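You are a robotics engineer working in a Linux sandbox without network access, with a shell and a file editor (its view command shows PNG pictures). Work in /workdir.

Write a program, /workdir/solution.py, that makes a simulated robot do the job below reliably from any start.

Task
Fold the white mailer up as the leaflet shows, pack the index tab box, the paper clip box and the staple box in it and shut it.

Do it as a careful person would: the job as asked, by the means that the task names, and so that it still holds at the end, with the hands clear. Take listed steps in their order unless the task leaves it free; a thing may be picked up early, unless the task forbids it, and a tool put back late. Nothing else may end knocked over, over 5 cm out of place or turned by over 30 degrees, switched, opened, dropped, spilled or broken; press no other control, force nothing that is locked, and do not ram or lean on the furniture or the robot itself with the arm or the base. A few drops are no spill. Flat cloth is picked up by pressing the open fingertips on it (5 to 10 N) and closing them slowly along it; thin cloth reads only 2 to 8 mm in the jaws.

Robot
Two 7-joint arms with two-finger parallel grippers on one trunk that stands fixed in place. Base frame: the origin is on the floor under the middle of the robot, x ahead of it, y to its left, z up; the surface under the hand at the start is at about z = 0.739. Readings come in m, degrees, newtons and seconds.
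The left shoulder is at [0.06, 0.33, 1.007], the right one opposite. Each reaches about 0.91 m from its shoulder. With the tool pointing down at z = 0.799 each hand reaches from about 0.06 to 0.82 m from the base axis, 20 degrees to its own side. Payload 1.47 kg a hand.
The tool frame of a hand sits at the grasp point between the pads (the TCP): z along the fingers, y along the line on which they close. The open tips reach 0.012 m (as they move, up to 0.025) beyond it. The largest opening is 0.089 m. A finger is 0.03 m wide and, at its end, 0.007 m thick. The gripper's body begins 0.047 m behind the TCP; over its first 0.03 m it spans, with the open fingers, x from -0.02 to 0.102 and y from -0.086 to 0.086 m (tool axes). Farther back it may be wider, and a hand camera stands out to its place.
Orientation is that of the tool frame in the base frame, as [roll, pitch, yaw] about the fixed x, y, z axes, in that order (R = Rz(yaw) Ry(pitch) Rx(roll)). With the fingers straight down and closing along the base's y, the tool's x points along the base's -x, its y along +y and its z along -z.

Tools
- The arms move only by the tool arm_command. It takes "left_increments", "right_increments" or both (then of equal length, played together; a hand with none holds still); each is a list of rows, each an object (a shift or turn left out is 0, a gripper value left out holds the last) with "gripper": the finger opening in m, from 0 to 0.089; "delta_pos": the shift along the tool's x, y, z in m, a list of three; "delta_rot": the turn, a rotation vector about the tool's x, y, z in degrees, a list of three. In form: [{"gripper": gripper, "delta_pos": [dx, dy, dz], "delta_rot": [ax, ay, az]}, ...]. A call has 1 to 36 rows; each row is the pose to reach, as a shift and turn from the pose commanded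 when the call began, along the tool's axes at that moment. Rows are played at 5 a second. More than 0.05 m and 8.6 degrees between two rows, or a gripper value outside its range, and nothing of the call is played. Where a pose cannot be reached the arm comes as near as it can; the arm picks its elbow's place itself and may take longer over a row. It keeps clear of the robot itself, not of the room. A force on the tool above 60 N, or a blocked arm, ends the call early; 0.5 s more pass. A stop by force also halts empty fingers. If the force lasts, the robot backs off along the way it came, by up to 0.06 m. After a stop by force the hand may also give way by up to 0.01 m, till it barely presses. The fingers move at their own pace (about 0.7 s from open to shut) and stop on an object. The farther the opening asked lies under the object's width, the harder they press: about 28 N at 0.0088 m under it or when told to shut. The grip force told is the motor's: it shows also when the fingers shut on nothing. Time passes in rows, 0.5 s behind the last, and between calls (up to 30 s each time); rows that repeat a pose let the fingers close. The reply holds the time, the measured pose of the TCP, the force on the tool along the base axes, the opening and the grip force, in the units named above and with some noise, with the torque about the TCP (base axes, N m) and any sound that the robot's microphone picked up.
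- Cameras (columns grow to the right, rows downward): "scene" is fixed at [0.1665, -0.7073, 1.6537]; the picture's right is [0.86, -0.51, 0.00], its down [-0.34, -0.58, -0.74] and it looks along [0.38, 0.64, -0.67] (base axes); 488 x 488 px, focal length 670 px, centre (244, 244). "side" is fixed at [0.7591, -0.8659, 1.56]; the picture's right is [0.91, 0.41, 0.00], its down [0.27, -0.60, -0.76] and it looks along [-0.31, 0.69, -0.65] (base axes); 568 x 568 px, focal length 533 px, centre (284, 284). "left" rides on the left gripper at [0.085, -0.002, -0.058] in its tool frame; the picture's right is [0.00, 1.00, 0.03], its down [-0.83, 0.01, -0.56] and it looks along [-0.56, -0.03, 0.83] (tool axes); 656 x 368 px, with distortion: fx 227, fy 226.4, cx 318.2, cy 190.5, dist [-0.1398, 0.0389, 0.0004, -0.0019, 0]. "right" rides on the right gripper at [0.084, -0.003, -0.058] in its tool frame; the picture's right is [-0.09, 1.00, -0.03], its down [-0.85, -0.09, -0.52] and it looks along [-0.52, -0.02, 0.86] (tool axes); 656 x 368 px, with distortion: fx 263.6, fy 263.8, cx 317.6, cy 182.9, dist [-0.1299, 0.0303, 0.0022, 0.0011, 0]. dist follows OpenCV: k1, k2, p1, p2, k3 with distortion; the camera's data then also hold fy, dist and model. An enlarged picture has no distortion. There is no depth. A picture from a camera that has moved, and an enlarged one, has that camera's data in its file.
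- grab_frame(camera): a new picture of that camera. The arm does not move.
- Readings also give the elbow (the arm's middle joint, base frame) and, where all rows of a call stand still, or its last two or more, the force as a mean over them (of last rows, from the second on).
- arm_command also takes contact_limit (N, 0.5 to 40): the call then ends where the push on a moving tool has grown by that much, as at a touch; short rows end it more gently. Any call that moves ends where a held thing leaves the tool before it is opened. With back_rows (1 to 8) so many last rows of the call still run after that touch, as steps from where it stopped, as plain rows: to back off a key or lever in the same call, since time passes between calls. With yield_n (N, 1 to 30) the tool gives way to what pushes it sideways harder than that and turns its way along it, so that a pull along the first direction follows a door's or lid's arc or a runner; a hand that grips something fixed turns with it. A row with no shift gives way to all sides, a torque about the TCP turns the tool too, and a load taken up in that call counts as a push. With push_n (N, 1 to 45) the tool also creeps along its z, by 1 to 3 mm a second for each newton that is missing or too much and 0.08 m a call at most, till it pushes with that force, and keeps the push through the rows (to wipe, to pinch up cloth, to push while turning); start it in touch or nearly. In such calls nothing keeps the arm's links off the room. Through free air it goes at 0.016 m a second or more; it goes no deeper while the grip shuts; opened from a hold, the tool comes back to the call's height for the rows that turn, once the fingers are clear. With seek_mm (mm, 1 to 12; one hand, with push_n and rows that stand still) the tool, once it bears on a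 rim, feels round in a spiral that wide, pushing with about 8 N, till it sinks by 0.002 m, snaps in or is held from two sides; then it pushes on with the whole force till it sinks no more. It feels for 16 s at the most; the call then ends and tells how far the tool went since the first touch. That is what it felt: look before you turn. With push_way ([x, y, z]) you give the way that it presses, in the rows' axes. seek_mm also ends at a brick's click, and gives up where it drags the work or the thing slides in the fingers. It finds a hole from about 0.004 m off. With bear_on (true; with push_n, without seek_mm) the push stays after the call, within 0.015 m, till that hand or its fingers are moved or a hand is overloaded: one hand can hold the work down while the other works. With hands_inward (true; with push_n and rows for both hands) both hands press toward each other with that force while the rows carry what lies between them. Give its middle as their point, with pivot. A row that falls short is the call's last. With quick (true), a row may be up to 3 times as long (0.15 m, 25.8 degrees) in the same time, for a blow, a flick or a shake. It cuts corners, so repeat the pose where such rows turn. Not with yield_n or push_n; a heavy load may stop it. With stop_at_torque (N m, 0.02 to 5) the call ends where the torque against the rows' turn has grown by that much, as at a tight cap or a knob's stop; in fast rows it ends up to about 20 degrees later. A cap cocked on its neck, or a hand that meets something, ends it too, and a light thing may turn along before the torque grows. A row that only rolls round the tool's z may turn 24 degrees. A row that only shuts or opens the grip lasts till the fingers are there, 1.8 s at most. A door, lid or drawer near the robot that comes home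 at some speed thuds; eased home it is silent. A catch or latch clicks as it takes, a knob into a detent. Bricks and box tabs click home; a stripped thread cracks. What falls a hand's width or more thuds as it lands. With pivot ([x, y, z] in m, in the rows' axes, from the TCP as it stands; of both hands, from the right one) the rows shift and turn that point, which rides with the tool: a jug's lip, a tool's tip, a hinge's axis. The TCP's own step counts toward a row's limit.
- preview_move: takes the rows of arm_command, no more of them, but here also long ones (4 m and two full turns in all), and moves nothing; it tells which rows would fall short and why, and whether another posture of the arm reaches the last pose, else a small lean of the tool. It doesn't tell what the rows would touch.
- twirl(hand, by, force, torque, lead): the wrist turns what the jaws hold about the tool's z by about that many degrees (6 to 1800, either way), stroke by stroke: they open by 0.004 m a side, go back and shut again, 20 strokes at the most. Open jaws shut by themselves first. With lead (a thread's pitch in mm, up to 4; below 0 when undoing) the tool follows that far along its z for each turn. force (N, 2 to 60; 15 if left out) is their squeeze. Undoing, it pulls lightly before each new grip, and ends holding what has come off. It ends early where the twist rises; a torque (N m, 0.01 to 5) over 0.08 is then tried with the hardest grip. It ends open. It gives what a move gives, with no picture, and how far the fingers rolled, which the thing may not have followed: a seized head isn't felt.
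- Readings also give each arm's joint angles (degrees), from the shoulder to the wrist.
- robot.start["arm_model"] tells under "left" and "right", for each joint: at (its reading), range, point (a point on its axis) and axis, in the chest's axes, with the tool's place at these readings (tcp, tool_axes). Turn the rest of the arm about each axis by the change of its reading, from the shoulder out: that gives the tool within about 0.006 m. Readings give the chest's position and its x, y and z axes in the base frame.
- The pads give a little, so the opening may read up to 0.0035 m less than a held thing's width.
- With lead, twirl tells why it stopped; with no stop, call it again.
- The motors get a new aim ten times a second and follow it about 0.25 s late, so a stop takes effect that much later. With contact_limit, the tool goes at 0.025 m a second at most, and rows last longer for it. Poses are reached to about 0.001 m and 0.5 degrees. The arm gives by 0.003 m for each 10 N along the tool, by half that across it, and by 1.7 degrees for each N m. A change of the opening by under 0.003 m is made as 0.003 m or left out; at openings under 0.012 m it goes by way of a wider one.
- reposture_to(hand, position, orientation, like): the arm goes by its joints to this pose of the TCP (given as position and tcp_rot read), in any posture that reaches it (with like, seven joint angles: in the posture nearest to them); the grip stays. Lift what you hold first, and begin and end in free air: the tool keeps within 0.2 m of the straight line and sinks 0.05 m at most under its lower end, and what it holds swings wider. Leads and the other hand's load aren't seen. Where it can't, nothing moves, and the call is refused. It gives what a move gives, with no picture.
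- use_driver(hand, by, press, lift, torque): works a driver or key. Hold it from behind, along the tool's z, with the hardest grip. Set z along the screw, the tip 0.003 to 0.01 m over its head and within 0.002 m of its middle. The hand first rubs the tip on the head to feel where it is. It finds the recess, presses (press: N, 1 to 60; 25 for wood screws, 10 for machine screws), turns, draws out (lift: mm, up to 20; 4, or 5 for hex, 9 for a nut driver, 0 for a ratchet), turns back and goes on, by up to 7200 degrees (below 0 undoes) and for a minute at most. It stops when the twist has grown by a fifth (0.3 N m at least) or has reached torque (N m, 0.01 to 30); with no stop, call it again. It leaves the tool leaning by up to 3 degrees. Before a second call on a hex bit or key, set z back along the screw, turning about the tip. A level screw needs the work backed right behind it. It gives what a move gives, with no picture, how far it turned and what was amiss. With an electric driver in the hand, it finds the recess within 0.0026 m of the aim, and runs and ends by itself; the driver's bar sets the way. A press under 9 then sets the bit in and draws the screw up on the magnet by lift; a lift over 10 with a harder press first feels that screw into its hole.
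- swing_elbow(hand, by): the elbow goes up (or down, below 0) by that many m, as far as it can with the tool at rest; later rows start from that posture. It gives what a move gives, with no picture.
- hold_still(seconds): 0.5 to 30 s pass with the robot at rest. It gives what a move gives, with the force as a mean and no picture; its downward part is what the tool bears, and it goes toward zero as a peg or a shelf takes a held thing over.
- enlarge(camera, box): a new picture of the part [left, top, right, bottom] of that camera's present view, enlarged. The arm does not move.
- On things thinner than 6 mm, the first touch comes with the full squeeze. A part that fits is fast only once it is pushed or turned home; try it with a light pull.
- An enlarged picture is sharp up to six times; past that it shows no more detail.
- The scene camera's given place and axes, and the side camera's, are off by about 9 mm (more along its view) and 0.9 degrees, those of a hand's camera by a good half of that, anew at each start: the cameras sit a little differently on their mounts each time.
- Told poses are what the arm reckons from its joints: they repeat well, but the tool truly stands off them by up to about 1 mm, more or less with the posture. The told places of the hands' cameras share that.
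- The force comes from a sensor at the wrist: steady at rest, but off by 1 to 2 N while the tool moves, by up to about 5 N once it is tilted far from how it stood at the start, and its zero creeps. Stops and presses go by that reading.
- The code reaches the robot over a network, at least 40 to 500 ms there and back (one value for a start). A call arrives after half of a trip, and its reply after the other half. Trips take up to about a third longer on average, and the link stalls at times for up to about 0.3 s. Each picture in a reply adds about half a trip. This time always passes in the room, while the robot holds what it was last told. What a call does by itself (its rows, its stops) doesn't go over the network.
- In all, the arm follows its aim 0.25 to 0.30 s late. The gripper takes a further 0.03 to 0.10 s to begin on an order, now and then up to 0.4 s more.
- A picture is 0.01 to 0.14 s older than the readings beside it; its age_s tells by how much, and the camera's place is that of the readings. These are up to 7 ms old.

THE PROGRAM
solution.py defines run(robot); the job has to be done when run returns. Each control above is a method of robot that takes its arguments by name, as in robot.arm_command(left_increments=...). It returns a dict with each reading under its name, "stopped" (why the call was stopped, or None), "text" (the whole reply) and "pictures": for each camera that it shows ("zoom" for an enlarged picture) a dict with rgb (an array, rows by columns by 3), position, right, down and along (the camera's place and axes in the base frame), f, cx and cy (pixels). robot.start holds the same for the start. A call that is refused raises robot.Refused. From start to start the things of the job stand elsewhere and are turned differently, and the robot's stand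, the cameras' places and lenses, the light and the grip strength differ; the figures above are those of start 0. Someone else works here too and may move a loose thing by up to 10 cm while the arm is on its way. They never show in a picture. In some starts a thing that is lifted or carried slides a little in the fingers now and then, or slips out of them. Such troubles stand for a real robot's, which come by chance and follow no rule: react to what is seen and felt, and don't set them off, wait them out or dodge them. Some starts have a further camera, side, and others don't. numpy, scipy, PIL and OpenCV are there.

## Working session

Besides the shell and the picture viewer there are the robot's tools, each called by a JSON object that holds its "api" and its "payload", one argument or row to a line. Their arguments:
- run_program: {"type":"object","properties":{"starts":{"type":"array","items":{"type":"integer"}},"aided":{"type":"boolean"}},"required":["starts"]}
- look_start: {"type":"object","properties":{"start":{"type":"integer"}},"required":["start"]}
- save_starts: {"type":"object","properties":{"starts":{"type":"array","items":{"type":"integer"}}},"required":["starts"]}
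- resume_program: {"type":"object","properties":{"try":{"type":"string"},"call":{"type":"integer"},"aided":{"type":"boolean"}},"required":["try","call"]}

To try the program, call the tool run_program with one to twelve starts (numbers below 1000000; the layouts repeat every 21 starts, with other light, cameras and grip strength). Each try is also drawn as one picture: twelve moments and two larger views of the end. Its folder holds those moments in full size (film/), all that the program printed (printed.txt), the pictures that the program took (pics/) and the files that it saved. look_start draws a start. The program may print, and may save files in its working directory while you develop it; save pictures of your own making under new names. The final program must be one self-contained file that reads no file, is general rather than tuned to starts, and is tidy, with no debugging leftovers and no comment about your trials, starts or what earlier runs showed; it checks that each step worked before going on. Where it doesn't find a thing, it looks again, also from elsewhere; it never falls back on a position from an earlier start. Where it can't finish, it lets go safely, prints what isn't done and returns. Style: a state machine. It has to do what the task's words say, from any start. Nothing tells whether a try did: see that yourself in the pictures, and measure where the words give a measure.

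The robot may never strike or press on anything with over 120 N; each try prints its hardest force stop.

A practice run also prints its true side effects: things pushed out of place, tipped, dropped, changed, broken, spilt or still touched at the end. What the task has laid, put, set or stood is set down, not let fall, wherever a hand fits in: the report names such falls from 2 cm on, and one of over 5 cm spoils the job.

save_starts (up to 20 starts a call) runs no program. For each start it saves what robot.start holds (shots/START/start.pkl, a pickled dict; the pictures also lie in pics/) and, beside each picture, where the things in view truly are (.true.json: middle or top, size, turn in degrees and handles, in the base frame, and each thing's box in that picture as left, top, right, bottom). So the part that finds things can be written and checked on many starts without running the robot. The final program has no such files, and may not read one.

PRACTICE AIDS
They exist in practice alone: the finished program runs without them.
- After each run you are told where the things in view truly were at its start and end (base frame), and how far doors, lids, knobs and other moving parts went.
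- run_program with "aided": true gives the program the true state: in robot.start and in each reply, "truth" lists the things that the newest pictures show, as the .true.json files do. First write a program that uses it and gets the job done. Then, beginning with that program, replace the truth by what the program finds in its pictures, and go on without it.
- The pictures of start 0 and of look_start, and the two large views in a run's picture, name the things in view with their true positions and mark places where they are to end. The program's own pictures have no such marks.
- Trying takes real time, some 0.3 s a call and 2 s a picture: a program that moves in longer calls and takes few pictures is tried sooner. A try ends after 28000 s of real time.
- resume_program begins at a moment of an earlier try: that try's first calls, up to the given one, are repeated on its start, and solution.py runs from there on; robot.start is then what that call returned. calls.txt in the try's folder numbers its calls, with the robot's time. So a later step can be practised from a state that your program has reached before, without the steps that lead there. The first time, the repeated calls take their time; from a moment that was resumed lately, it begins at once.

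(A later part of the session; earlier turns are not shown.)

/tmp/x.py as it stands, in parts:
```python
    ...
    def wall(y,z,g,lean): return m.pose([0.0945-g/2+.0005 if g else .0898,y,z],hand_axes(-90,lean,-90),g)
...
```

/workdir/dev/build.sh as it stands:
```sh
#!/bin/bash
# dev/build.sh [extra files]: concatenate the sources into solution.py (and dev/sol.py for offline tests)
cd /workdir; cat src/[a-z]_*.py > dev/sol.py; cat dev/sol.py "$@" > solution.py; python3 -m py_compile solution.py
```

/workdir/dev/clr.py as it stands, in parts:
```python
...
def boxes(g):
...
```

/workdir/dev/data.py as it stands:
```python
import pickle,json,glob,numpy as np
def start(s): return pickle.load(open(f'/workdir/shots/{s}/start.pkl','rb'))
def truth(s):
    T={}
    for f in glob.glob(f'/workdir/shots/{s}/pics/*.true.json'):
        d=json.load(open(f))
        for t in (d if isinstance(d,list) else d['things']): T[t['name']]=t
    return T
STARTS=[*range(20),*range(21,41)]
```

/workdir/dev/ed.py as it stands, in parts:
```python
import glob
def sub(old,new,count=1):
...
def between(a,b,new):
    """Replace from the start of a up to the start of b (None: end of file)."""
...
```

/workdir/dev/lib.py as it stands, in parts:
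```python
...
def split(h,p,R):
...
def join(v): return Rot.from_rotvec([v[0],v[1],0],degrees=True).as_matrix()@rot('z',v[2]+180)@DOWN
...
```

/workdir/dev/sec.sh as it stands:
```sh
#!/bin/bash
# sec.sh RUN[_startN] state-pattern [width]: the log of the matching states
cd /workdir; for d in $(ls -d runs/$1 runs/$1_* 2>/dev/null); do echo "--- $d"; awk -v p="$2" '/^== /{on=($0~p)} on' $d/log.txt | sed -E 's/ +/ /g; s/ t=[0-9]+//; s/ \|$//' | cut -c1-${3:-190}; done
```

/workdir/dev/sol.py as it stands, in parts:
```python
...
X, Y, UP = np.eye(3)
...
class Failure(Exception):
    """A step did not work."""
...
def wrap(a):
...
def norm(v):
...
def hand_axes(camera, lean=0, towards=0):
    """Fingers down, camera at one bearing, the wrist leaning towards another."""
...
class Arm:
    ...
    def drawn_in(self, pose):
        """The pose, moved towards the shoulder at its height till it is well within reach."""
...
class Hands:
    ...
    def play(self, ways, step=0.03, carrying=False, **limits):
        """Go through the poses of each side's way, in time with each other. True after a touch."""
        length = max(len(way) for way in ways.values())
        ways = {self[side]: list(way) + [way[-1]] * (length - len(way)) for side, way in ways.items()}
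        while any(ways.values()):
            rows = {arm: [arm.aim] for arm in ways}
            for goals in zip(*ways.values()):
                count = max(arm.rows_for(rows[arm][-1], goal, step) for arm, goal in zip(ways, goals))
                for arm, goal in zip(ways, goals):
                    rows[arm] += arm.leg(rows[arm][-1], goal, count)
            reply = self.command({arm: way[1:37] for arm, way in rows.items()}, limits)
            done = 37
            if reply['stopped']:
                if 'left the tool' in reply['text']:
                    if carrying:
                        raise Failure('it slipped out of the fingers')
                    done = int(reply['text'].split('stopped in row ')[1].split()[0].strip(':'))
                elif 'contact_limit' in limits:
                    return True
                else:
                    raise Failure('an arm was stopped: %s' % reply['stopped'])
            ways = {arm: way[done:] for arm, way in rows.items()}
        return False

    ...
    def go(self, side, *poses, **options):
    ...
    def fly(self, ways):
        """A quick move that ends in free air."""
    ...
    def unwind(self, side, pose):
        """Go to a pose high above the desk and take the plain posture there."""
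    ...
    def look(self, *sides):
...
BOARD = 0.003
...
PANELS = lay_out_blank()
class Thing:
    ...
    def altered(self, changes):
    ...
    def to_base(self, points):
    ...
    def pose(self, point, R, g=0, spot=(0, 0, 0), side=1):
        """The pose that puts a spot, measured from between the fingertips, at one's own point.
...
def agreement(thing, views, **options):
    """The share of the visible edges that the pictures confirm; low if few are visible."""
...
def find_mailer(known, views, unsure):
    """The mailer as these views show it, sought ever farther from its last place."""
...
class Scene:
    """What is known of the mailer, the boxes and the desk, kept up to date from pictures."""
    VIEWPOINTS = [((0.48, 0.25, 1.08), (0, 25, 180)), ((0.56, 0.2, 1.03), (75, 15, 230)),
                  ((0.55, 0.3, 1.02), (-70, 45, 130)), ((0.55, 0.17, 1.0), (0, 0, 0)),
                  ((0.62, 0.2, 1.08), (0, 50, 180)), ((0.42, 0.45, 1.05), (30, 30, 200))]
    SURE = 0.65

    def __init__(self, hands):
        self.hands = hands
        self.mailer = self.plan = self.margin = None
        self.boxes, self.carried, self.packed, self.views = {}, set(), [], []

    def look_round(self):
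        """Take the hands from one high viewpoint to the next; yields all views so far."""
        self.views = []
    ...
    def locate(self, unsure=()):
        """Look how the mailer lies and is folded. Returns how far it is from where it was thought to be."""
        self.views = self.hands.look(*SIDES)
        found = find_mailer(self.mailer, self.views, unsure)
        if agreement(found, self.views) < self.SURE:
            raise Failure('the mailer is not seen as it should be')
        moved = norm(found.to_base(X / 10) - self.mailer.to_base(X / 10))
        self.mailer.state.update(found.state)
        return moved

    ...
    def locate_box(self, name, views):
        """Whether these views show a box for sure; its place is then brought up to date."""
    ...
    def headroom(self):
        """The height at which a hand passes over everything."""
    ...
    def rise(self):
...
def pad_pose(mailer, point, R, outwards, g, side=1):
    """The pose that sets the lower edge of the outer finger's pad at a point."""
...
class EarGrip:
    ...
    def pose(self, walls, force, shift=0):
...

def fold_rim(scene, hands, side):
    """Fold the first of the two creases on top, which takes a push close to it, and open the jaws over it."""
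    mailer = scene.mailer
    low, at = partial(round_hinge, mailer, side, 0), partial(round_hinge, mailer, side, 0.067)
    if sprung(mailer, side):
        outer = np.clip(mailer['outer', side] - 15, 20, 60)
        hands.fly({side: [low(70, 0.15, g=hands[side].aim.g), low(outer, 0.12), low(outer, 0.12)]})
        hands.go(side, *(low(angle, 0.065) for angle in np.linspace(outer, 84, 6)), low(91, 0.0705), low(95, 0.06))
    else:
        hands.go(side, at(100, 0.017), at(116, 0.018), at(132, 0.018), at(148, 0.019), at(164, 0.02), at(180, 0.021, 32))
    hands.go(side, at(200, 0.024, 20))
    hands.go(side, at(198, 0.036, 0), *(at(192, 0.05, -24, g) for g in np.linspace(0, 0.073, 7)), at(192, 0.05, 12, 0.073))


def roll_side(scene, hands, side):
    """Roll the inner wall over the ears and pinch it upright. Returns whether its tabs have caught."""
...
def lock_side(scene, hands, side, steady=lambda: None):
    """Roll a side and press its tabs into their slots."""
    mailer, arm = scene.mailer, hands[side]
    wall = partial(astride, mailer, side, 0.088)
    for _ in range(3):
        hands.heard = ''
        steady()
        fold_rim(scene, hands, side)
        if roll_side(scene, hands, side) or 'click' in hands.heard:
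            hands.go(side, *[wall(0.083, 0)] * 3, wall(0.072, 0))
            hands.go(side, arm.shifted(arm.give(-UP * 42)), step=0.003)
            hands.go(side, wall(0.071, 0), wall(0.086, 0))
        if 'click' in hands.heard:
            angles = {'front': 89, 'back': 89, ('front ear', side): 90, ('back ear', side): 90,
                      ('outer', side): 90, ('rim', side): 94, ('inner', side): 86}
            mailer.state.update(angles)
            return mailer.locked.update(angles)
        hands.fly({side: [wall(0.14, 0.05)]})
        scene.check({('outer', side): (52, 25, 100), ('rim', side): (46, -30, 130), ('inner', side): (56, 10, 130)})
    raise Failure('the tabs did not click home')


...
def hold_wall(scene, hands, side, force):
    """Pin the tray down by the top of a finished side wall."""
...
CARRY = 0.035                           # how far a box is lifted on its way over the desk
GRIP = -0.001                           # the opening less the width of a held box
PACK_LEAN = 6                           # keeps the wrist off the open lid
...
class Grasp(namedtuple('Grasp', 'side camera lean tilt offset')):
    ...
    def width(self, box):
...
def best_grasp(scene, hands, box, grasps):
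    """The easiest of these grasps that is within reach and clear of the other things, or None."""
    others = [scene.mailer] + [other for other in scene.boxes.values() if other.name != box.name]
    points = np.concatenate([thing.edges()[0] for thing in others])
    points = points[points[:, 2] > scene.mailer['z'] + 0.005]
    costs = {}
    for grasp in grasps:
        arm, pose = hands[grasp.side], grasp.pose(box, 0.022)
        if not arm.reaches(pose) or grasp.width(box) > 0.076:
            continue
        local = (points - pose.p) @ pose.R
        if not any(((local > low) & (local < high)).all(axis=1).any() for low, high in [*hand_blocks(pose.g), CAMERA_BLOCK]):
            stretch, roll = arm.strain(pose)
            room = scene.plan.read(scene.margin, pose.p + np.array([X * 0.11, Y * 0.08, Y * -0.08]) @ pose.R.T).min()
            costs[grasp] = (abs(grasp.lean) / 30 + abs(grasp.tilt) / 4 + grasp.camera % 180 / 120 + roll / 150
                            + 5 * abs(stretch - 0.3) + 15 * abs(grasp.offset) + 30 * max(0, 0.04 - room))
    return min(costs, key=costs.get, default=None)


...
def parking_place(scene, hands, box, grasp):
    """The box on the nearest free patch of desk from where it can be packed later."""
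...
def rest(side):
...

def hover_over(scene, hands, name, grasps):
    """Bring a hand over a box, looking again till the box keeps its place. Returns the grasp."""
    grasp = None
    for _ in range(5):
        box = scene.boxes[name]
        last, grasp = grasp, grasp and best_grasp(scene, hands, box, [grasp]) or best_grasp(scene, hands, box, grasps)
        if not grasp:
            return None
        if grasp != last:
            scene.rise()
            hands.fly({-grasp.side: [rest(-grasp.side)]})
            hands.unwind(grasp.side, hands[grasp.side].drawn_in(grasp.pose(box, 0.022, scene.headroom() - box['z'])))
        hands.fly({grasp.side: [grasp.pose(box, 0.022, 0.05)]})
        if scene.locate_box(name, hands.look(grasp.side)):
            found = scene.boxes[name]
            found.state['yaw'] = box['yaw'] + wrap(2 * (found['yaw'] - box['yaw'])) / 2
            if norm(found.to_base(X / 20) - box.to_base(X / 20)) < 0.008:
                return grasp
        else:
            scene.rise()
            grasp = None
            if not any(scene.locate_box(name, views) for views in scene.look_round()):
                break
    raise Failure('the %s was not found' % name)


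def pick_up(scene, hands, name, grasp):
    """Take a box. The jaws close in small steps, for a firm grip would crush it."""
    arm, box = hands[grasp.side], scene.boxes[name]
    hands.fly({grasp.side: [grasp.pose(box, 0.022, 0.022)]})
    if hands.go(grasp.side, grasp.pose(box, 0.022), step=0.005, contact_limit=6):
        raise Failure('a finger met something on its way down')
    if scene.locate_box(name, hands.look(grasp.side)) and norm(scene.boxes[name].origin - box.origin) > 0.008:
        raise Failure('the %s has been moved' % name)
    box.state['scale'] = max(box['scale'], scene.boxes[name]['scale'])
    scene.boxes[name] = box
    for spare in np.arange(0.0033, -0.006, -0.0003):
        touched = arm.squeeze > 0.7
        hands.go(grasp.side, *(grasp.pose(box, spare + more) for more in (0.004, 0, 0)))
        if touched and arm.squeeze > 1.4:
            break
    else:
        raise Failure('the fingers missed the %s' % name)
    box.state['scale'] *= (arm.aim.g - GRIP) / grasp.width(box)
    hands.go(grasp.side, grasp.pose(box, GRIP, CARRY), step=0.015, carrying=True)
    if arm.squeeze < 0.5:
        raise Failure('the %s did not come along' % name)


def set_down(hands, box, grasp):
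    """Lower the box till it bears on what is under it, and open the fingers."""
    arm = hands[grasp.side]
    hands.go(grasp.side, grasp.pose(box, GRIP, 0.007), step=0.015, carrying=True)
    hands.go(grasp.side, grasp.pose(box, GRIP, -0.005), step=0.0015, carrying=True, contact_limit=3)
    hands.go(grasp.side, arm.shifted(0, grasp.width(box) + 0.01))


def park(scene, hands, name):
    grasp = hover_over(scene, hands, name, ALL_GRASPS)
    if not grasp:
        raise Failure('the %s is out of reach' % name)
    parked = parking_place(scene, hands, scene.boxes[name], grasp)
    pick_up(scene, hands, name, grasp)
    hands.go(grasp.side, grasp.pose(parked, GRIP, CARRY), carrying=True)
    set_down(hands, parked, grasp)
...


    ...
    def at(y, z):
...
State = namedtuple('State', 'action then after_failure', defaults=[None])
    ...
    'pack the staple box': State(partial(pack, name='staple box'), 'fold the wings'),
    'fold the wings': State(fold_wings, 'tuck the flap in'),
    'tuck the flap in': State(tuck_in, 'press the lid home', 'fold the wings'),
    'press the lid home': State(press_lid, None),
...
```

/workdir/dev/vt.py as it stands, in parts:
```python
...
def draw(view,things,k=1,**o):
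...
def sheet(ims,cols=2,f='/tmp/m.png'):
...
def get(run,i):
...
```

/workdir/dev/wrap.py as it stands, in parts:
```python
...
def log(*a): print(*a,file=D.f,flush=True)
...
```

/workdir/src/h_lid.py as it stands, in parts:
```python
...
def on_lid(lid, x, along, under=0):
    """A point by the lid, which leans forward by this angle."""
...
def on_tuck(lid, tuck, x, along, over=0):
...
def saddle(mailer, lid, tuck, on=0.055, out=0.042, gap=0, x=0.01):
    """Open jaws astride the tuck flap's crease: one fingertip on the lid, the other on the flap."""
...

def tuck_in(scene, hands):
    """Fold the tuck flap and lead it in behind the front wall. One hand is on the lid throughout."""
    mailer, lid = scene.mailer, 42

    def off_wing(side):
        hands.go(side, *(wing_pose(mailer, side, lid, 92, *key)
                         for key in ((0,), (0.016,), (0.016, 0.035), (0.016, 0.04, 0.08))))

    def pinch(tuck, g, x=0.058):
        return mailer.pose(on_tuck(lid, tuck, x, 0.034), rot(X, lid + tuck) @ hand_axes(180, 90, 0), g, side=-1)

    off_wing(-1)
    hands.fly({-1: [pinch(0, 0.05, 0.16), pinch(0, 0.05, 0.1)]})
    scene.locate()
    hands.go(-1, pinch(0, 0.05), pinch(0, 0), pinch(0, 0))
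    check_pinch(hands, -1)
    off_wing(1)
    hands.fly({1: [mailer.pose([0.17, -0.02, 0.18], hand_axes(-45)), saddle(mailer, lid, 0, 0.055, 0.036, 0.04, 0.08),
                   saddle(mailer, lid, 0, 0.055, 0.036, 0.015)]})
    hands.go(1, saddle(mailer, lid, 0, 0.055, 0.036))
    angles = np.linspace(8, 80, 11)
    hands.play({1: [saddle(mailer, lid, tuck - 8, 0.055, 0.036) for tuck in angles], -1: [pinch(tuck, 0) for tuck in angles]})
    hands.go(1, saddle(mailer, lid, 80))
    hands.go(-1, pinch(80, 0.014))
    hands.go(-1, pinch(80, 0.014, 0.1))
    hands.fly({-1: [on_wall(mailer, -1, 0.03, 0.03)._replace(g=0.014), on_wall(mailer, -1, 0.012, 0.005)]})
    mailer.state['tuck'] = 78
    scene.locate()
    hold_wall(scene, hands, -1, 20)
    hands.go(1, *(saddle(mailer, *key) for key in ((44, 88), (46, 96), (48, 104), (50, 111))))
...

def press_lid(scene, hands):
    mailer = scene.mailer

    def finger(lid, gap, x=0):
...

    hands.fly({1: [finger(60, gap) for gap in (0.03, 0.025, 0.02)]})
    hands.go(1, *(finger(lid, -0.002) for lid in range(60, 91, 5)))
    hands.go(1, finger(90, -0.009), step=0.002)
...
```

```bash
cd /workdir && dev/sec.sh 086_start110 'make room' 150 | grep -v -E 'unwind|turn_hands|rise|look_round' | head -60
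```

```text
--- runs/086_start110
== make room call 15
#16 hover_over L(-492.3 30.0 226.3) F(-0 -0 -0)
#19 hover_over R(400.5 199.4 67.6) F(0 -0 0) o69.2
 box4 index True 0.94 886 -345 750 err(0.3 -1.8) 0.3 size -0.2 0.2 0.0
#21 pick_up R(399.2 195.3 37.7) F(0 -0 0) o69.2 | ind(886 -278 757 y168 t0)
#22 pick_up R(399.0 196.0 16.0) F(0 -0 0) o69.2 | ind(886 -253 757 y168 t0)
 box5 index True 0.93 885 -255 750 err(-0.9 -2.0) 0.3 size -1.3 -0.4 0.0
!! FAILURE make room : the index tab box has been moved
#24 let_go L(-493.0 29.2 325.9) F(-0 -0 -0)
#25 let_go R(377.9 163.5 112.4) F(0 -0 0) o88.8
== make room call 40
#41 hover_over L(-491.6 29.6 226.3) F(0 0 0)
#44 hover_over R(314.7 230.9 66.9) F(0 -0 0) o69.2
 box10 index True 0.94 886 -255 749 err(-0.0 -1.5) -0.1 size -0.2 0.2 0.0
#46 pick_up R(315.3 228.4 37.0) F(0 -1 -0) o69.2
#47 pick_up R(315.6 228.1 14.4) F(0 -0 0) o69.2
 box11 index True 0.94 886 -254 749 err(-0.1 -1.4) -0.2 size -0.4 0.1 0.0
#49 pick_up R(316.6 229.7 11.5) F(0 -0 0) o51.2
#50 pick_up R(316.6 229.7 11.5) F(0 -0 0) o51.2
#51 pick_up R(316.6 229.7 11.5) F(0 -1 0) o51.2
#52 pick_up R(316.7 229.8 11.3) F(0 -0 0) o50.0
#53 pick_up R(316.7 229.8 11.3) F(0 -0 0) o50.0
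#54 pick_up R(316.7 229.7 11.4) F(0 -0 0) o50.4
#55 pick_up R(316.7 229.8 11.2) F(0 -0 0) o49.2
#56 pick_up R(316.7 229.8 11.2) F(0 -0 0) o49.2
#57 pick_up R(316.7 229.8 11.2) F(0 -0 0) o49.2
#58 pick_up R(316.7 229.9 11.1) F(0 -0 0) o48.4/1
#59 pick_up R(316.7 229.9 11.1) F(0 -0 0) o48.4
#60 pick_up R(316.7 229.9 11.1) F(0 -0 0) o48.4
#61 pick_up R(316.7 229.9 11.1) F(0 -0 0) o48.4
#62 pick_up R(316.8 229.8 11.1) F(-0 -0 0) o48.4/2
#63 pick_up R(316.8 229.9 11.2) F(0 -0 0) o47.6/26
#64 pick_up R(316.4 230.4 19.7) F(0 -0 0) o48.4/2 stopped in row 1 (right hand): the held thing left the tool | ind(886 -254 766 y168 t0)
!! FAILURE make room : it slipped out of the fingers
#65 let_go L(-493.0 30.2 326.6) F(0 -0 0)
#66 let_go R(294.9 199.2 115.3) F(0 -0 0) o73.2 | ind(885 -254 757 y168 t0)
== make room call 81
#82 hover_over L(-492.2 29.5 226.6) F(-0 -0 0)
#85 hover_over R(315.1 232.3 67.3) F(0 -0 1) o69.2
 box16 index True 0.93 886 -255 750 err(0.8 -1.5) -0.3 size 0.0 0.3 0.0
#87 pick_up R(316.3 228.4 36.5) F(0 -1 0) o69.2
#88 pick_up R(315.9 228.5 15.6) F(0 -0 0) o69.2
 box17 index True 0.94 886 -255 750 err(0.8 -1.2) -0.2 size -0.3 0.2 0.0
#90 pick_up R(317.0 229.7 11.8) F(0 -1 1) o52.0
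#91 pick_up R(317.0 229.8 11.7) F(0 -0 1) o51.2
#92 pick_up R(317.0 229.8 11.7) F(0 -0 0) o51.2
#93 pick_up R(317.1 229.8 11.6) F(0 -0 1) o50.8
#94 pick_up R(317.1 229.8 11.5) F(0 -1 0) o50.0
#95 pick_up R(317.2 229.8 11.5) F(0 -0 0) o50.0
#96 pick_up R(317.1 229.8 11.5) F(-0 -1 0) o50.0
#97 pick_up R(317.1 229.9 11.4) F(0 -1 0) o49.2
#98 pick_up R(317.1 229.9 11.4) F(0 -0 0) o49.2
#99 pick_up R(317.1 229.9 11.4) F(0 -1 0) o49.2
#100 pick_up R(317.2 229.9 11.3) F(0 -1 1) o48.8
#101 pick_up R(317.2 229.9 11.2) F(0 -1 1) o48.8
#102 pick_up R(317.3 229.9 11.3) F(0 -1 0) o48.4/2
#103 pick_up R(317.4 230.0 11.6) F(0 -0 0) o48.4/2 | ind(886 -255 758 y167 t0)
#104 pick_up R(316.7 230.1 46.2) F(0 -1 0) o48.4/2 | ind(886 -254 792 y167 t0)
#105 park R(322.9 26.6 46.4) F(-0 -0 1) o48.4/3 | ind(700 -339 793 y161 t0)
```

```bash
cd /workdir && cat dev/grips.py; cat > dev/gr.py <<'E'
import re,sys,glob
for r in sys.argv[1:]:
  for d in sorted(glob.glob('/workdir/runs/%s*'%r)):
    cur=[];name=''
    for l in open(d+'/log.txt'):
        m=re.match(r'\s+box\d+ (\w+).*size (\S+ \S+)',l)
        if m and not cur: name=m.group(1)+' '+m.group(2).split()[1]
        m=re.match(r'#\d+ t=\d+ (pick_up|park|pack|lower_into_tray|set_down) .* o(\S+)',l)
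        if m:
            t=m.group(2)+('!' if 'left the' in l else '')+('CRACK' if 'crack' in l else '')
            if m.group(1)=='pick_up': cur.append(t)
            elif cur: cur.append('>'+t)
        elif cur and (l.startswith(('!!','==')) or 'box' in l[:6]):
            if len(cur)>3:
                i=next((k for k,c in enumerate(cur) if '/' in c),len(cur)); print(d[-8:],name,' '.join(cur[max(i-1,2):][:11]))
            cur=[]
E
python3 dev/gr.py 084 085 086
```

```text
import sys,glob,pickle,re
for d in sorted(sum((glob.glob('/workdir/runs/%s_*'%a) for a in sys.argv[2:]),[])):
    try: L=pickle.load(open(d+'/looks.pkl','rb'))
    except Exception: continue
    T={}
    for l in L:
        for k,v in l['T'].items(): T.setdefault(k,v)
    name=None; seq=[]
    for line in list(open(d+'/log.txt'))+['end']:
        m=re.match(r'  box\d+ (\w+)',line)
        if m: name=m.group(1); continue
        if ' pick_up' in line: seq.append(re.search(r' o(\S+)',line).group(1)+('!' if 'crack' in line else ''))
        elif seq:
            t=[v for k,v in T.items() if k.startswith(name) and k.endswith('box')]
            if re.match(sys.argv[1],name): print(d.split('/')[-1],name,t and ['%.1f'%(x*1000) for x in t[0]['size']],' '.join(seq[2:]))
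            seq=[]
start107 index -0.2 46.3 46.3/1 46.3/1 46.3/1 46.1/3 46.1/3 >46.1/2 >46.1/3 >46.1/3 >56.0 >56.0
start107 stapl -1.6 39.6 39.6/2 39.6/2 39.6/2 >39.2/7 >39.2/7 >39.2/7 >48.9 >48.9
start109 index -0.4 49.2 48.5/1 48.5 48.5/1 48.0/2 48.0/2 >48.0/2 >48.0/2 >48.0/2 >58.8 >58.8
start109 stapl -0.4 35.3 35.3/2 35.3/2 35.3/2 >34.8/5 >34.8/4 >34.8/5 >44.4 >44.4
start110 index 0.3 48.8 48.4/1 48.4/2 48.4/2 >48.4/2 >48.4/2 >48.4/2 >58.0 >58.0
start110 stapl -0.3 37.2 36.9/1 36.9 36.9/2 36.9/2 36.9/3 >36.9/3 >36.9/2 >36.9/3 >46.7 >46.7
start112 index -0.3 51.5 51.2/1 51.2 51.2/2 51.2/3 51.2/2 >51.2/2 >51.2/2 >51.2/2 >61.1 >61.1
start112 paper -1.1 48.3 48.3/1 48.3/1 48.3/1 48.3/2 48.3/2 >48.3/2 >48.3/2 >48.3/2 >58.2 >58.2
start117 index -0.7 54.4 54.0/1 54.0 54.0/2 54.0/2 54.0/2 >53.6/5 >53.6/5 >53.6/5 >63.5 >63.2
start117 paper -1.1 48.1 48.1/1 48.1/19 48.1/18 >48.1/18 >48.1/18 >48.1/18 >57.6 >57.6
start121 index -0.3 52.4 52.0/1 52.0 52.0/2 52.0/2 52.0/3 >52.0/2 >52.0/2 >52.0/3 >61.6 >61.6
start121 paper -1.0 46.4 46.4/2 46.4/3 46.4/3 >46.4/16 >46.4/16 >46.4/16 >56.0 >56.0
start121 stapl -0.2 36.0 36.0/3 36.0/2 36.0/3 >36.0/2 >36.0/3 >36.0/3 >46.0 >46.0
start121 index -0.4 52.0 52.0/2 52.0/3 52.0/3 >52.0/2 >52.0/2 >52.0/2 >52.0/3 >52.0/2 >62.8 >62.8
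start121 paper -1.0 46.8 46.4/2 46.4/3 46.4/3 >46.4/2 >46.4/2 >46.4/3 >46.4/2 >46.4/2 >56.4 >56.4
start121 stapl -0.5 36.4 36.0/1 36.0/3 36.0/3 >36.0/2 >36.0/2 >36.0/2 >36.0/2 >36.0/2 >46.8 >46.8
start107 index -0.1 46.3 46.3/2 46.3 46.1/2 46.1/3 46.1/2 >46.1/3 >46.1/3 >46.1/3 >56.0 >56.0
start107 stapl -1.5 40.0 39.6/1 39.6/2 39.6/3 39.6/2 >39.2/7 >39.2/7 >39.2/7 >48.9 >48.9
start109 index -0.4 48.5 48.5/2 48.0/2 48.0/3 >48.0/2 >48.0/2 >48.0/2 >58.8 >58.8
start109 stapl -0.3 35.5 35.3/1 35.3/2 35.3/2 >34.8/5 >34.8/5 >34.8/5 >44.4 >44.4
start110 index 0.3 48.4 48.4/1 48.4/2 48.4/2 >48.4/2 >48.4/2 >48.4/2 >58.0 >58.0
start110 stapl -0.4 36.9 36.9/2 36.9/3 36.9/3 >36.9/3 >36.9/2 >36.9/2 >46.7 >46.7
start112 index -0.4 51.8 51.2/1 51.2/1 51.2/2 51.2/2 51.2/1 >51.2/4 >51.2/4 >51.2/4 >60.8 >60.8
start112 paper -1.1 49.6 49.3/1 49.3 48.3 48.3/1 48.3/1 48.3/2 48.3/2 >48.3/1 >48.3/2 >48.3/2
start117 index -0.6 54.0 54.0/2 54.0/2 54.0/2 >53.6/4 >53.6/4 >53.6/4 >63.5 >63.5
start117 paper -1.0 48.1 48.1/2 48.1/2 48.1/3 >48.1/19 >48.1/18 >48.1/18 >57.6 >57.6
start107 index -0.4 46.3 46.3/1 46.1/2 46.1/2 >46.1/5 >46.1/5 >46.1/5 >55.6 >55.6
start107 stapl -1.6 40.0 39.6/1 39.6/2 39.6/2 >39.2/7 >39.2/7 >39.2/7 >47.6 >47.6
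start107 index -0.2 46.8 46.3/1 46.3/2 46.3/2 >46.1/5 >46.1/4 >46.1/4 >55.6 >55.6
start107 index -0.3 46.3 46.3/1 46.3 46.3/2 46.1/2 46.1/2 >46.1/2 >46.1/2 >46.1/2 >46.1/3 >46.1/2
start107 paper -0.8 46.3 46.3/2 46.3/3 46.3/2 >46.3/3 >46.3/3 >46.3/2 >46.3/2 >46.3/3 >46.3/3 >56.4
start107 stapl -1.3 39.6 39.6/1 39.6/3 39.6/3 >39.6/3 >39.6/2 >39.6/3 >39.6/2 >39.6/2 >39.6/2 >49.1
start110 index 0.2 49.2 48.4/1 48.4 48.4 48.4 48.4/2 47.6/26 48.4/2!
start110 index 0.3 48.8 48.4/2 48.4/2 48.4/2 >48.4/3 >48.4/2 >48.4/3 >58.0 >58.0
start110 stapl -0.4 37.2 36.9/1 36.9/1 36.9/2 36.9/3 >36.9/2 >36.9/2 >36.9/2 >46.7 >46.7
start110 index -0.4 48.4 48.4/1 48.4 48.4/2 48.4/3 48.4/2 >48.4/3 >48.4/3 >48.4/3 >48.4/3 >48.4/3
start110 paper -1.0 46.7 46.7/1 46.7/2 46.7/3 46.7/2 >46.7/2 >46.7/3 >46.7/3 >46.7/2 >46.7/3 >46.7/3
start110 stapl -0.4 36.9 36.9/2 36.9/3 36.9/3 >36.9/3 >36.9/2 >36.9/2 >36.9/2 >36.9/3 >36.9/3 >46.7
start136 index -0.6 48.0 47.5/1 47.5 47.5/2 47.5/3 47.5/2 >47.3/8 >47.3/7 >47.3/7 >56.8 >56.8
start136 paper -0.8 49.9 49.5/2 49.5 49.5/2 49.5/2 49.5/3 >49.5/18 >49.5/18 >49.5/18 >59.2 >59.2
start136 stapl -0.4 36.3 36.3/2 36.3/1 36.3/3 36.3/3 >36.3/5 >36.3/5 >36.3/5 >46.0 >46.0
start136 index -1.0 47.3 46.9/1 46.9/2 46.9/2 >46.9/2 >46.9/2 >46.9/2 >46.9/2 >46.9/2 >46.9/2 >57.6
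start136 paper -1.0 49.9 49.5/2 49.5/2 49.5/2 >49.5/2 >49.5/2 >49.5/2 >49.5/2 >49.5/2 >49.5/3 >59.6
start136 stapl -0.7 36.7 36.3/1 36.3/1 36.3/2 36.3/3 36.3/3 >36.3/3 >36.3/2 >36.3/3 >36.3/3 >36.3/3
start137 index -0.5 53.9 53.6/1 53.6/2 52.8
start137 index -0.5 53.9 53.6/1 53.6 53.6/2 53.6/2 53.1/2 >53.1/4 >53.1/4 >53.1/5 >62.9 >62.9
start137 paper -1.0 44.4 43.5/1 43.5/1 43.5/2 43.5/2 43.5/2 >43.5/17 >43.5/16 >43.5/17 >52.8 >52.8
start137 stapl -0.6 40.9 40.0/1 40.0 40.0 40.0/2 40.0/2 40.0/2 >39.7/3 >39.7/3 >39.7/3 >49.6
start137 index -1.3 53.1 52.8/1 52.8/2 52.8/2 >52.8/2 >52.8/2 >52.8/2 >52.8/2 >52.8/2 >52.8/2 >62.3
start137 paper -1.0 44.1 43.5/2 43.5/3 43.5/3 >43.5/2 >43.5/2 >43.5/3 >43.5/3 >43.5/3 >43.5/2 >53.6
start137 stapl -0.9 40.0 40.0/2 40.0/2 40.0/2 >40.0/2 >40.0/2 >40.0/2 >40.0/2 >40.0/2 >40.0/3 >49.6
start142 index 0.1 52.1 52.1/1 52.1 52.1/3 52.1/2 52.1/3 >52.1/2 >52.1/2 >52.1/2 >61.7 >61.7
start142 paper -1.0 46.5 46.8/1 46.8 46.5/2 46.5/2 46.5/3 >46.5/18 >46.5/18 >46.5/18 >56.1 >56.1
start142 stapl -0.6 36.0 36.0/1 36.0/2 36.0/3 >36.0/8 >36.0/8 >36.0/7 >45.6 >45.6
start144 index 0.1 50.0 49.2/1 49.2 49.2/2 49.2/2 49.2/2 >49.2/3 >49.2/3 >49.2/2 >59.2 >59.2
start144 stapl -0.5 37.2 36.8/1 36.8 36.8/2 36.8/2 36.8/2 >36.8/2 >36.8/3 >36.8/3 >46.4 >46.8
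start144 index -0.9 50.0 49.6/1 49.6 49.6/2 49.2/2 49.2/3 >49.2/2 >49.2/3 >49.2/2 >49.2/2 >49.2/2
start144 paper -2.2 50.4 49.6/1 49.6/2 49.6/3 >49.6/2 >49.6/2 >49.6/2 >49.6/2 >49.6/2 >49.6/3 >60.4
start144 stapl -1.1 37.2 36.8/2 36.8/2 36.8/3 >36.8/3 >36.8/2 >36.8/2 >36.8/2 >36.8/3 >36.8/2 >46.8
```

```bash
cd /workdir && dev/sec.sh 086_start137 'make room' 150 | grep -v -E 'unwind|turn_hands|rise|look_round|hover_over|let_go' | head -28
```

```text
--- runs/086_start137
== make room call 15
 box4 index True 0.93 809 157 737 err(0.5 0.8) 0.2 size -0.6 -0.5 1.0
#21 pick_up L(32.8 -194.2 39.3) F(0 -0 0) o73.7 | ind(843 212 745 y106 t0)
#22 pick_up L(34.1 -195.9 22.0) F(0 -0 5) o74.5/1
 box5 index False 0.01 809 157 737 err(-34.5 -55.2) 0.2 size -0.6 -0.5 1.0
#24 pick_up L(34.1 -198.9 21.1) F(1 -0 7) o56.8/2 | ind(836 208 745 y105 t0)
#25 pick_up L(32.3 -195.7 48.1) F(0 -0 0) o56.0
!! FAILURE make room : the index tab box did not come along
== make room call 42
 box10 index True 0.92 836 209 737 err(0.2 1.1) -0.3 size -0.6 -0.5 1.0
#48 pick_up L(106.3 -180.6 38.9) F(0 0 -1) o73.9
#49 pick_up L(106.3 -180.0 16.4) F(0 -1 0) o73.9
 box11 index True 0.91 837 209 737 err(0.6 0.7) -0.4 size -1.1 -0.9 1.0
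#51 pick_up L(105.4 -181.1 12.2) F(1 -0 1) o56.0
#52 pick_up L(105.4 -181.2 12.0) F(0 -0 1) o55.1
#53 pick_up L(105.4 -181.2 12.0) F(0 -0 1) o55.1
#54 pick_up L(105.4 -181.2 11.9) F(0 -1 1) o54.5
#55 pick_up L(105.4 -181.2 11.9) F(0 -1 1) o54.5
#56 pick_up L(105.4 -181.2 11.9) F(1 -0 1) o54.5
#57 pick_up L(105.4 -181.2 11.9) F(1 -0 1) o53.9
#58 pick_up L(105.3 -181.3 11.8) F(0 -0 1) o53.9
#59 pick_up L(105.4 -181.4 11.9) F(0 -0 1) o53.6/1
#60 pick_up L(105.4 -181.4 11.9) F(0 -0 1) o53.6/2
#61 pick_up L(105.2 -182.0 46.7) F(0 -0 0) o52.8 | ind(837 215 745 y108 t0)
!! FAILURE make room : the index tab box did not come along
== make room call 78
 box16 index True 0.92 837 216 737 err(-0.2 1.2) -0.3 size -0.6 -0.5 1.0
```

```bash
cd /workdir && cat > /tmp/t.py <<'E'
from vt import *
V,m,t,L=get('086_start142',47)
m.locked=L['locked']
f=find_mailer(m,V,())
print(agreement(m,V),agreement(t,V),agreement(f,V),(f.origin-t.origin)*1000,f['yaw']-t['yaw'],{k:(round(f[k]),round(t[k])) for k in PANELS if abs(f[k]-t[k])>3})
print([round(agreement(f.altered(dict(x=f['x']+a,y=f['y']+b)),V),2) for a,b in ((.005,.005),(.01,-.02),(-.03,.01),(.05,.05))])
sheet([draw(v,[f],1.3) for v in V])
E
dev/py /tmp/t.py; cat runs/086_*/log.txt | awk '/^== /{s=$2" "$3" "$4} /^  look/{if($2<0.72)print s,$1,$2}' | sort | awk '{k=$1" "$2" "$3; a[k]=a[k]" "$NF} END{for(k in a)print k,a[k]}'
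```

```text
0.5575034747960975 0.5492549945616748 0.60510607813679 [-0.74  2.36  0.  ] -0.7838221795363722 {'back': (89, 82), ('front ear', -1): (83, 92)}
[np.float64(0.4), np.float64(0.19), np.float64(0.14), np.float64(0.15)]
tuck the flap  0.67 0.71 0.70
lock the first  0.71
lock the other  0.70 0.71 0.68
```

View /tmp/m.png

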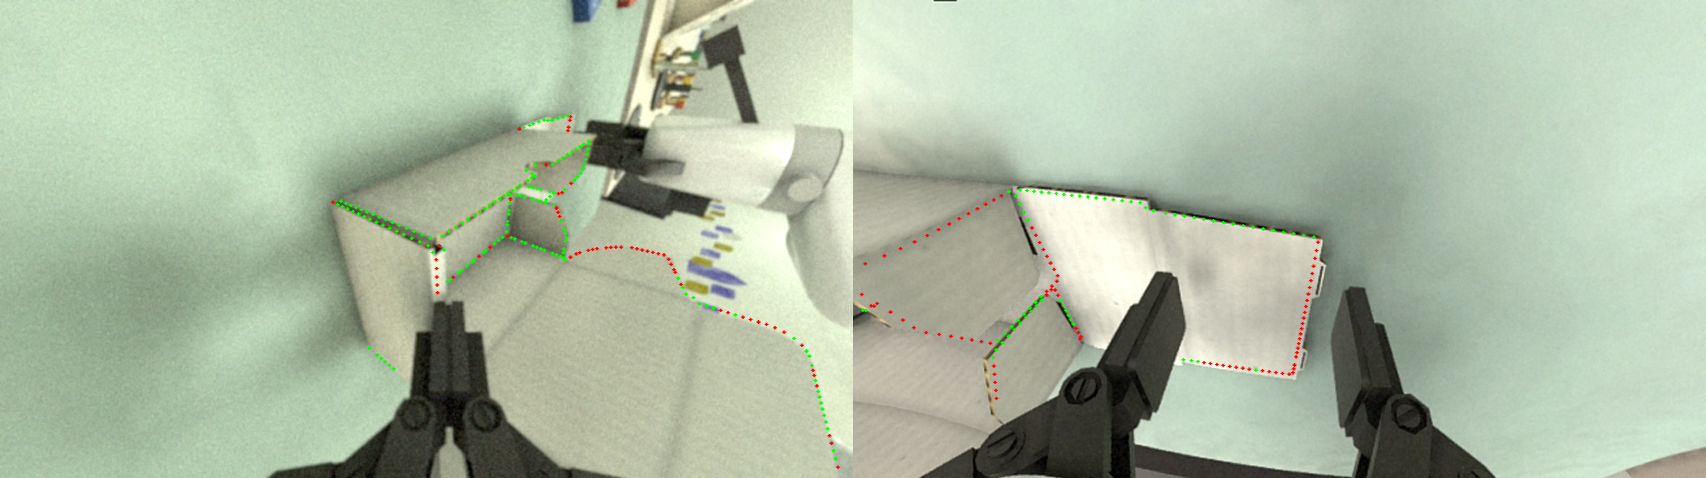

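```bash
cd /workdir && dev/sec.sh 086_start107 'wings|tuck|press' 150 | grep -v -E 'unwind|turn_hands|rise' | sed -E 's/ (ind|pap|sta)\([^)]*\)?//g' | tail -30; for s in 110 136 137 144; do dev/sec.sh 086_start$s 'tuck|press' 150 | sed -E 's/ (ind|pap|sta)\([^)]*\)?//g' | grep -E -- '---|tuck=|lid=' | grep -v look | tail -7; done
```

```text
#504 tuck_in R(-100.1 -37.7 168.9) F(1 0 1) o50.0
 look67 0.79 err(0.5 -0.9 1.1) w+=90/97
#507 tuck_in R(-58.2 -37.7 168.5) F(-1 -2 1) o3.2/25 | x=445
#508 off_wing L(160.6 -42.0 121.5) F(-0 -0 1) o16.0 | y=1 w+=88
#509 tuck_in L(9.3 1.8 150.8) F(-0 -0 -0) o84.8 | back=91
#510 tuck_in L(9.7 -8.5 140.8) F(-0 -0 -0) o84.8
#511 tuck_in L(10.2 -14.0 120.2) F(1 1 2) o71.3 R(-57.9 -43.3 125.4) F(-0 -1 1) o3.2/25 | x=436 y=-1 tuck=75 lid=43
#512 tuck_in L(10.1 -15.3 116.7) F(0 2 1) o71.3
#513 tuck_in R(-58.0 -43.9 125.5) F(1 0 1) o14.0 | tuck=58 lid=47
#514 tuck_in R(-99.8 -43.2 126.3) F(0 -0 2) o14.0 | x=434
#515 tuck_in R(-93.6 -14.7 84.1) F(1 0 2) | tuck=55
 look68 0.72 err(-1.0 0.6 -0.4) w-=96/88
#518 hold_wall R(-88.2 -15.2 74.0) F(1 -0 1) | x=432 lid=49
#519 hold_wall R(-88.5 -14.9 69.6) F(2 -0 14) | tuck=54
#520 tuck_in L(10.7 -13.3 100.1) F(3 -3 3) o54.7/2 | x=429 tuck=105 lid=52
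 look69 0.78 err(0.8 0.3 -0.6) w-=95/88
#523 tuck_in L(10.1 -22.2 85.6) F(1 -2 5) o50.4/4 | tuck=107 lid=62
#524 tuck_in L(9.6 -33.7 123.9) F(-1 -0 1) o55.6 | tuck=71 lid=46
 look70 0.71 err(-0.2 -0.2 -0.3) tuck=79/71 w-=95/88
== press the lid home call 526
#527 press_lid L(1.7 -2.6 131.8) F(5 0 10) o14.8/29 | tuck=147 lid=36
#528 press_lid L(1.7 -2.7 131.8) F(5 0 10) o14.8/28
#529 press_lid L(-1.2 -29.7 63.7) F(-0 -1 1) stopped in row 7 (left hand): the held thing left the tool | x=427 yaw=92 tuck=88 lid=91
#530 press_lid L(-0.8 -30.6 66.5) F(0 0 0)
#531 press_lid L(-1.2 -31.2 62.9) F(1 2 8)
#532 press_lid L(49.3 -29.9 118.1) F(-0 0 0)
#533 lift_off R(-88.8 -15.2 101.3) F(1 -0 1)
#534 press_lid L(210.1 -70.5 119.6) F(-0 0 0) R(-210.4 -70.4 120.3) F(1 -0 1)
 look71 0.85 err(0.1 -0.2 0.1) w-=95/89
 check lid=94/91
#667 tuck_in R(-93.8 -14.6 84.1) F(-2 1 1) | lid=43
#672 tuck_in L(9.2 -13.3 100.2) F(0 -2 2) o54.8/2 | lid=46 tuck=111
#675 tuck_in L(8.9 -21.1 86.1) F(-0 2 4) o50.0/5 | lid=60
#676 tuck_in L(9.5 -34.9 123.1) F(-0 0 -0) o55.2 | y=6 tuck=106
#680 press_lid L(-0.5 -30.4 68.7) F(-0 2 4) | lid=88 tuck=92
#681 press_lid L(-1.1 -31.5 64.1) F(-0 2 7) | lid=91 tuck=88
 check lid=94/91
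#544 tuck_in R(-93.5 -15.0 84.5) F(-0 -1 0) | lid=43
#549 tuck_in L(9.3 -13.1 101.2) F(-0 -2 2) o54.3/1 | lid=45 tuck=113
#552 tuck_in L(9.3 -19.9 84.9) F(1 3 4) o50.4/5 | lid=59 tuck=115
#553 tuck_in L(9.6 -34.2 124.4) F(0 -0 0) o55.2 | lid=57 tuck=106
#557 press_lid L(-0.8 -29.9 68.0) F(0 2 4) | lid=89 tuck=91
#558 press_lid L(-0.7 -30.5 63.5) F(2 3 9) | lid=91 tuck=88
 check lid=94/91
#605 tuck_in R(-58.3 -43.6 126.4) F(-0 -0 0) o13.9 | tuck=75
#612 tuck_in L(10.3 -13.6 100.5) F(1 -2 4) o54.8/2 | tuck=113 lid=48
#615 tuck_in L(9.3 -22.1 85.9) F(-0 -1 4) o50.5/3 | lid=60
#616 tuck_in L(9.7 -34.4 123.9) F(-1 0 0) o56.0 | tuck=106
#620 press_lid L(-0.8 -30.6 68.0) F(-1 2 4) | tuck=91 lid=89
#621 press_lid L(-0.6 -30.5 64.0) F(0 3 9) | tuck=88 lid=91
 check lid=94/91
#493 hold_wall R(-89.0 -15.7 74.3) F(-1 -1 1) | tuck=66
#495 tuck_in L(10.2 -13.1 100.7) F(2 -3 2) o54.8/1 | tuck=113 lid=48
#498 tuck_in L(9.5 -22.0 87.5) F(3 0 6) o51.2/5 | tuck=111 lid=58
#499 tuck_in L(9.7 -34.1 123.7) F(1 1 -0) o55.6 | tuck=106
#503 press_lid L(-0.5 -29.4 67.3) F(1 2 3) | tuck=91 lid=89
#504 press_lid L(-0.6 -29.5 63.7) F(3 4 9) | tuck=88 lid=91
 check lid=94/91
```

```bash
cd /workdir
cat > /tmp/e.py <<'E'
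from ed import *
between('def hover_over','def set_down','''def reach_for(scene, hands, name, grasps):
    """Bring open jaws round a box, and follow it if it is moved. Returns the grasp, or None."""
    def has_stayed():
        found = scene.boxes[name]
        found.state['yaw'] = box['yaw'] + wrap(2 * (found['yaw'] - box['yaw'])) / 2
        return norm(found.to_base(X / 20) - box.to_base(X / 20)) < 0.008

    grasp = None
    for _ in range(7):
        box = scene.boxes[name]
        last, grasp = grasp, grasp and best_grasp(scene, hands, box, [grasp]) or best_grasp(scene, hands, box, grasps)
        if not grasp:
            return None
        side = grasp.side
        if grasp != last:
            scene.rise()
            hands.fly({-side: [rest(-side)]})
            hands.unwind(side, hands[side].drawn_in(grasp.pose(box, SPARE, scene.headroom() - box['z'])))
        hands.fly({side: [grasp.pose(box, SPARE, 0.05)]})
        if not scene.locate_box(name, hands.look(side)):
            scene.rise()
            grasp = None
            if not any(scene.locate_box(name, views) for views in scene.look_round()):
                raise Failure('the %s is not to be seen' % name)
        elif has_stayed():
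            box = scene.boxes[name]
            hands.fly({side: [grasp.pose(box, SPARE, 0.022)]})
            blocked = hands.go(side, grasp.pose(box, SPARE), step=0.005, contact_limit=5)
            if scene.locate_box(name, hands.look(side)) and has_stayed() and not blocked:
                scene.boxes[name] = box.altered(dict(scale=max(box['scale'], scene.boxes[name]['scale'])))
                return grasp
            hands.fly({side: [grasp.pose(box, SPARE, 0.05)]})
    raise Failure('the jaws did not get round the %s' % name)


def pick_up(hands, box, grasp):
    """The jaws close in small steps till they just hold the box, for a firm grip would crush it."""
    arm, felt = hands[grasp.side], []
    for spare in np.arange(0.0033, -0.006, -0.0003):
        hands.go(grasp.side, *(grasp.pose(box, spare + more) for more in (0.004, 0, 0)))
        if felt or arm.squeeze > 0.5:
            felt.append(arm.squeeze > 1.4)
        if arm.squeeze > 1.4 and (len(felt) > 3 or sum(felt) > 1):
            box.state['scale'] *= (arm.aim.g - GRIP) / grasp.width(box)
            return hands.go(grasp.side, grasp.pose(box, GRIP, CARRY), step=0.015, carrying=True)
    raise Failure('the fingers missed the %s' % box.name)


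''')
sub("GRIP = -0.001                           # the opening less the width of a held box","SPARE, GRIP = 0.022, -0.001             # the opening less a box's width, on the way to it and holding it")
sub("grasp.pose(box, 0.022)\n","grasp.pose(box, SPARE)\n")
sub("hover_over(","reach_for(",0)
sub("""    parked = parking_place(scene, hands, scene.boxes[name], grasp)
    pick_up(scene, hands, name, grasp)
""","""    box = scene.boxes[name]
    parked = parking_place(scene, hands, box, grasp)
    pick_up(hands, box, grasp)
    parked.state['scale'] = box['scale']
""")
sub("        pick_up(scene, hands, name, grasp)\n","        pick_up(hands, scene.boxes[name], grasp)\n")
sub("""            done = 37
            if reply['stopped']:
                if 'left the tool' in reply['text']:
                    if carrying:
                        raise Failure('it slipped out of the fingers')
""","""            if carrying and any(arm.squeeze < 0.5 for arm in rows):
                raise Failure('the box has slipped out of the fingers')
            done = 37
            if reply['stopped']:
                if 'left the tool' in reply['text']:
""")
# thresholds
sub("""        if agreement(found, self.views) < self.SURE:
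            raise Failure('the mailer is not""","""        if agreement(found, self.views) < self.LIKELY:
            raise Failure('the mailer is not""")
sub("    SURE = 0.65\n","    LIKELY, SURE = 0.54, 0.65           # shares of a thing's edges that the pictures confirm\n")
# rim
sub("""    hands.go(side, at(198, 0.036, 0), *(at(192, 0.05, -24, g) for g in np.linspace(0, 0.073, 7)), at(192, 0.05, 12, 0.073))
""","""    hands.go(side, at(193, 0.032, 0), *(at(185, 0.039, -22, g) for g in np.linspace(0, 0.076, 7)), at(185, 0.039, 12, 0.076))
    return hands[side].squeeze < 4
""")
sub('''which takes a push close to it, and open the jaws over it."""''','''which takes a push close to it, and open the jaws over it.

    Returns whether the outer finger has come down behind the wall."""''')
sub("""        fold_rim(scene, hands, side)
        if roll_side(scene, hands, side) or 'click' in hands.heard:""","""        if fold_rim(scene, hands, side) and roll_side(scene, hands, side) or 'click' in hands.heard:""")
sub("hands.fly({side: [wall(0.14, 0.05)]})","hands.fly({side: [wall(0.14, arm.aim.g)]})")
sub("{('outer', side): (52, 25, 100),","{('outer', side): (52, 10, 100),")
# lid
between("    hold_wall(scene, hands, -1, 20)","def press_lid",'''

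def tuck_in(scene, hands):
    """Lead the tuck flap in behind the front wall, and the lid on till it stays down."""
    mailer = scene.mailer

    def on_top(lid, gap=0):
        return pad_pose(mailer, on_lid(lid, 0.01, 0.06, -BOARD / 2) + UP * gap, hand_axes(0, 20, -90), Y, 0.07)

    hold_wall(scene, hands, -1, 32)
    for _ in range(3):
        hands.go(1, *(saddle(mailer, *key) for key in ((44, 88), (46, 96), (48, 104), (50, 111))))
        mailer.state.update(lid=48, tuck=110)
        scene.locate()
        hands.go(1, *(saddle(mailer, *key) for key in (
            (50, 111), (54, 112, 0.057), (58, 112, 0.059, 0.04), (62, 111, 0.06, 0.037), (68, 107, 0.06, 0.031))),
            *map(on_top, (72, 77, 82, 86)))
        hands.go(1, on_top(86, 0.025), on_top(86, 0.07))
        mailer.state.update(lid=76, tuck=100)
        scene.locate(('lid', 'tuck'))
        _, y, z = on_tuck(mailer['lid'], mailer['tuck'], 0, 0.06)
        if y > -0.06 and z < 0.06:
            return
        hands.go(1, *(saddle(mailer, mailer['lid'], mailer['tuck'], gap=gap) for gap in (0.03, 0)))
    raise Failure('it stays outside the front wall')


''')
sub('''def tuck_in(scene, hands):
    """Fold the tuck flap and lead it in behind the front wall. One hand is on the lid throughout."""''','''def fold_tuck(scene, hands):
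    """Fold the tuck flap with the right hand and pass it to the left. One is on the lid throughout."""''')
sub("""    hands.fly({1: [finger(60, gap) for gap in (0.03, 0.025, 0.02)]})
    hands.go(1, *(finger(lid, -0.002) for lid in range(60, 91, 5)))""","""    hands.fly({1: [finger(mailer['lid'], gap) for gap in (0.05, 0.045, 0.04, 0.02)]})
    hands.go(1, *(finger(lid, -0.002) for lid in np.linspace(min(mailer['lid'], 85), 90, 6)))""")
sub("""    'fold the wings': State(fold_wings, 'tuck the flap in'),
""","""    'fold the wings': State(fold_wings, 'fold the tuck flap'),
    'fold the tuck flap': State(fold_tuck, 'tuck the flap in', 'fold the wings'),
""")
E
dev/py /tmp/e.py; dev/build.sh; tail -62 src/h_lid.py | head -30; grep -n 'fold the wings' runs/086_start107/log.txt; grep '== lock the other' runs/086_start142/log.txt; ls runs/086_start142/*.pkl | head -20
```

```text
    def pinch(tuck, g, x=0.058):
        return mailer.pose(on_tuck(lid, tuck, x, 0.034), rot(X, lid + tuck) @ hand_axes(180, 90, 0), g, side=-1)

    off_wing(-1)
    hands.fly({-1: [pinch(0, 0.05, 0.16), pinch(0, 0.05, 0.1)]})
    scene.locate()
    hands.go(-1, pinch(0, 0.05), pinch(0, 0), pinch(0, 0))
    check_pinch(hands, -1)
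    off_wing(1)
    hands.fly({1: [mailer.pose([0.17, -0.02, 0.18], hand_axes(-45)), saddle(mailer, lid, 0, 0.055, 0.036, 0.04, 0.08),
                   saddle(mailer, lid, 0, 0.055, 0.036, 0.015)]})
    hands.go(1, saddle(mailer, lid, 0, 0.055, 0.036))
    angles = np.linspace(8, 80, 11)
    hands.play({1: [saddle(mailer, lid, tuck - 8, 0.055, 0.036) for tuck in angles], -1: [pinch(tuck, 0) for tuck in angles]})
    hands.go(1, saddle(mailer, lid, 80))
    hands.go(-1, pinch(80, 0.014))
    hands.go(-1, pinch(80, 0.014, 0.1))
    hands.fly({-1: [on_wall(mailer, -1, 0.03, 0.03)._replace(g=0.014), on_wall(mailer, -1, 0.012, 0.005)]})
    mailer.state['tuck'] = 78
    scene.locate()


def tuck_in(scene, hands):
    """Lead the tuck flap in behind the front wall, and the lid on till it stays down."""
    mailer = scene.mailer

    def on_top(lid, gap=0):
        return pad_pose(mailer, on_lid(lid, 0.01, 0.06, -BOARD / 2) + UP * gap, hand_axes(0, 20, -90), Y, 0.07)

460:== fold the wings call 489 t=662
== lock the other side call 332 t=468
== lock the other side call 353 t=506
== lock the other side call 406 t=597
runs/086_start142/looks.pkl
runs/086_start142/state_calibrate.pkl
runs/086_start142/state_fold the back wall.pkl
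runs/086_start142/state_fold the first ears.pkl
runs/086_start142/state_fold the front wall.pkl
runs/086_start142/state_fold the other ears.pkl
runs/086_start142/state_lift the back wall.pkl
runs/086_start142/state_lift the front wall.pkl
runs/086_start142/state_lock the first side.pkl
runs/086_start142/state_lock the other side.pkl
runs/086_start142/state_make room.pkl
runs/086_start142/state_place the blank.pkl
```

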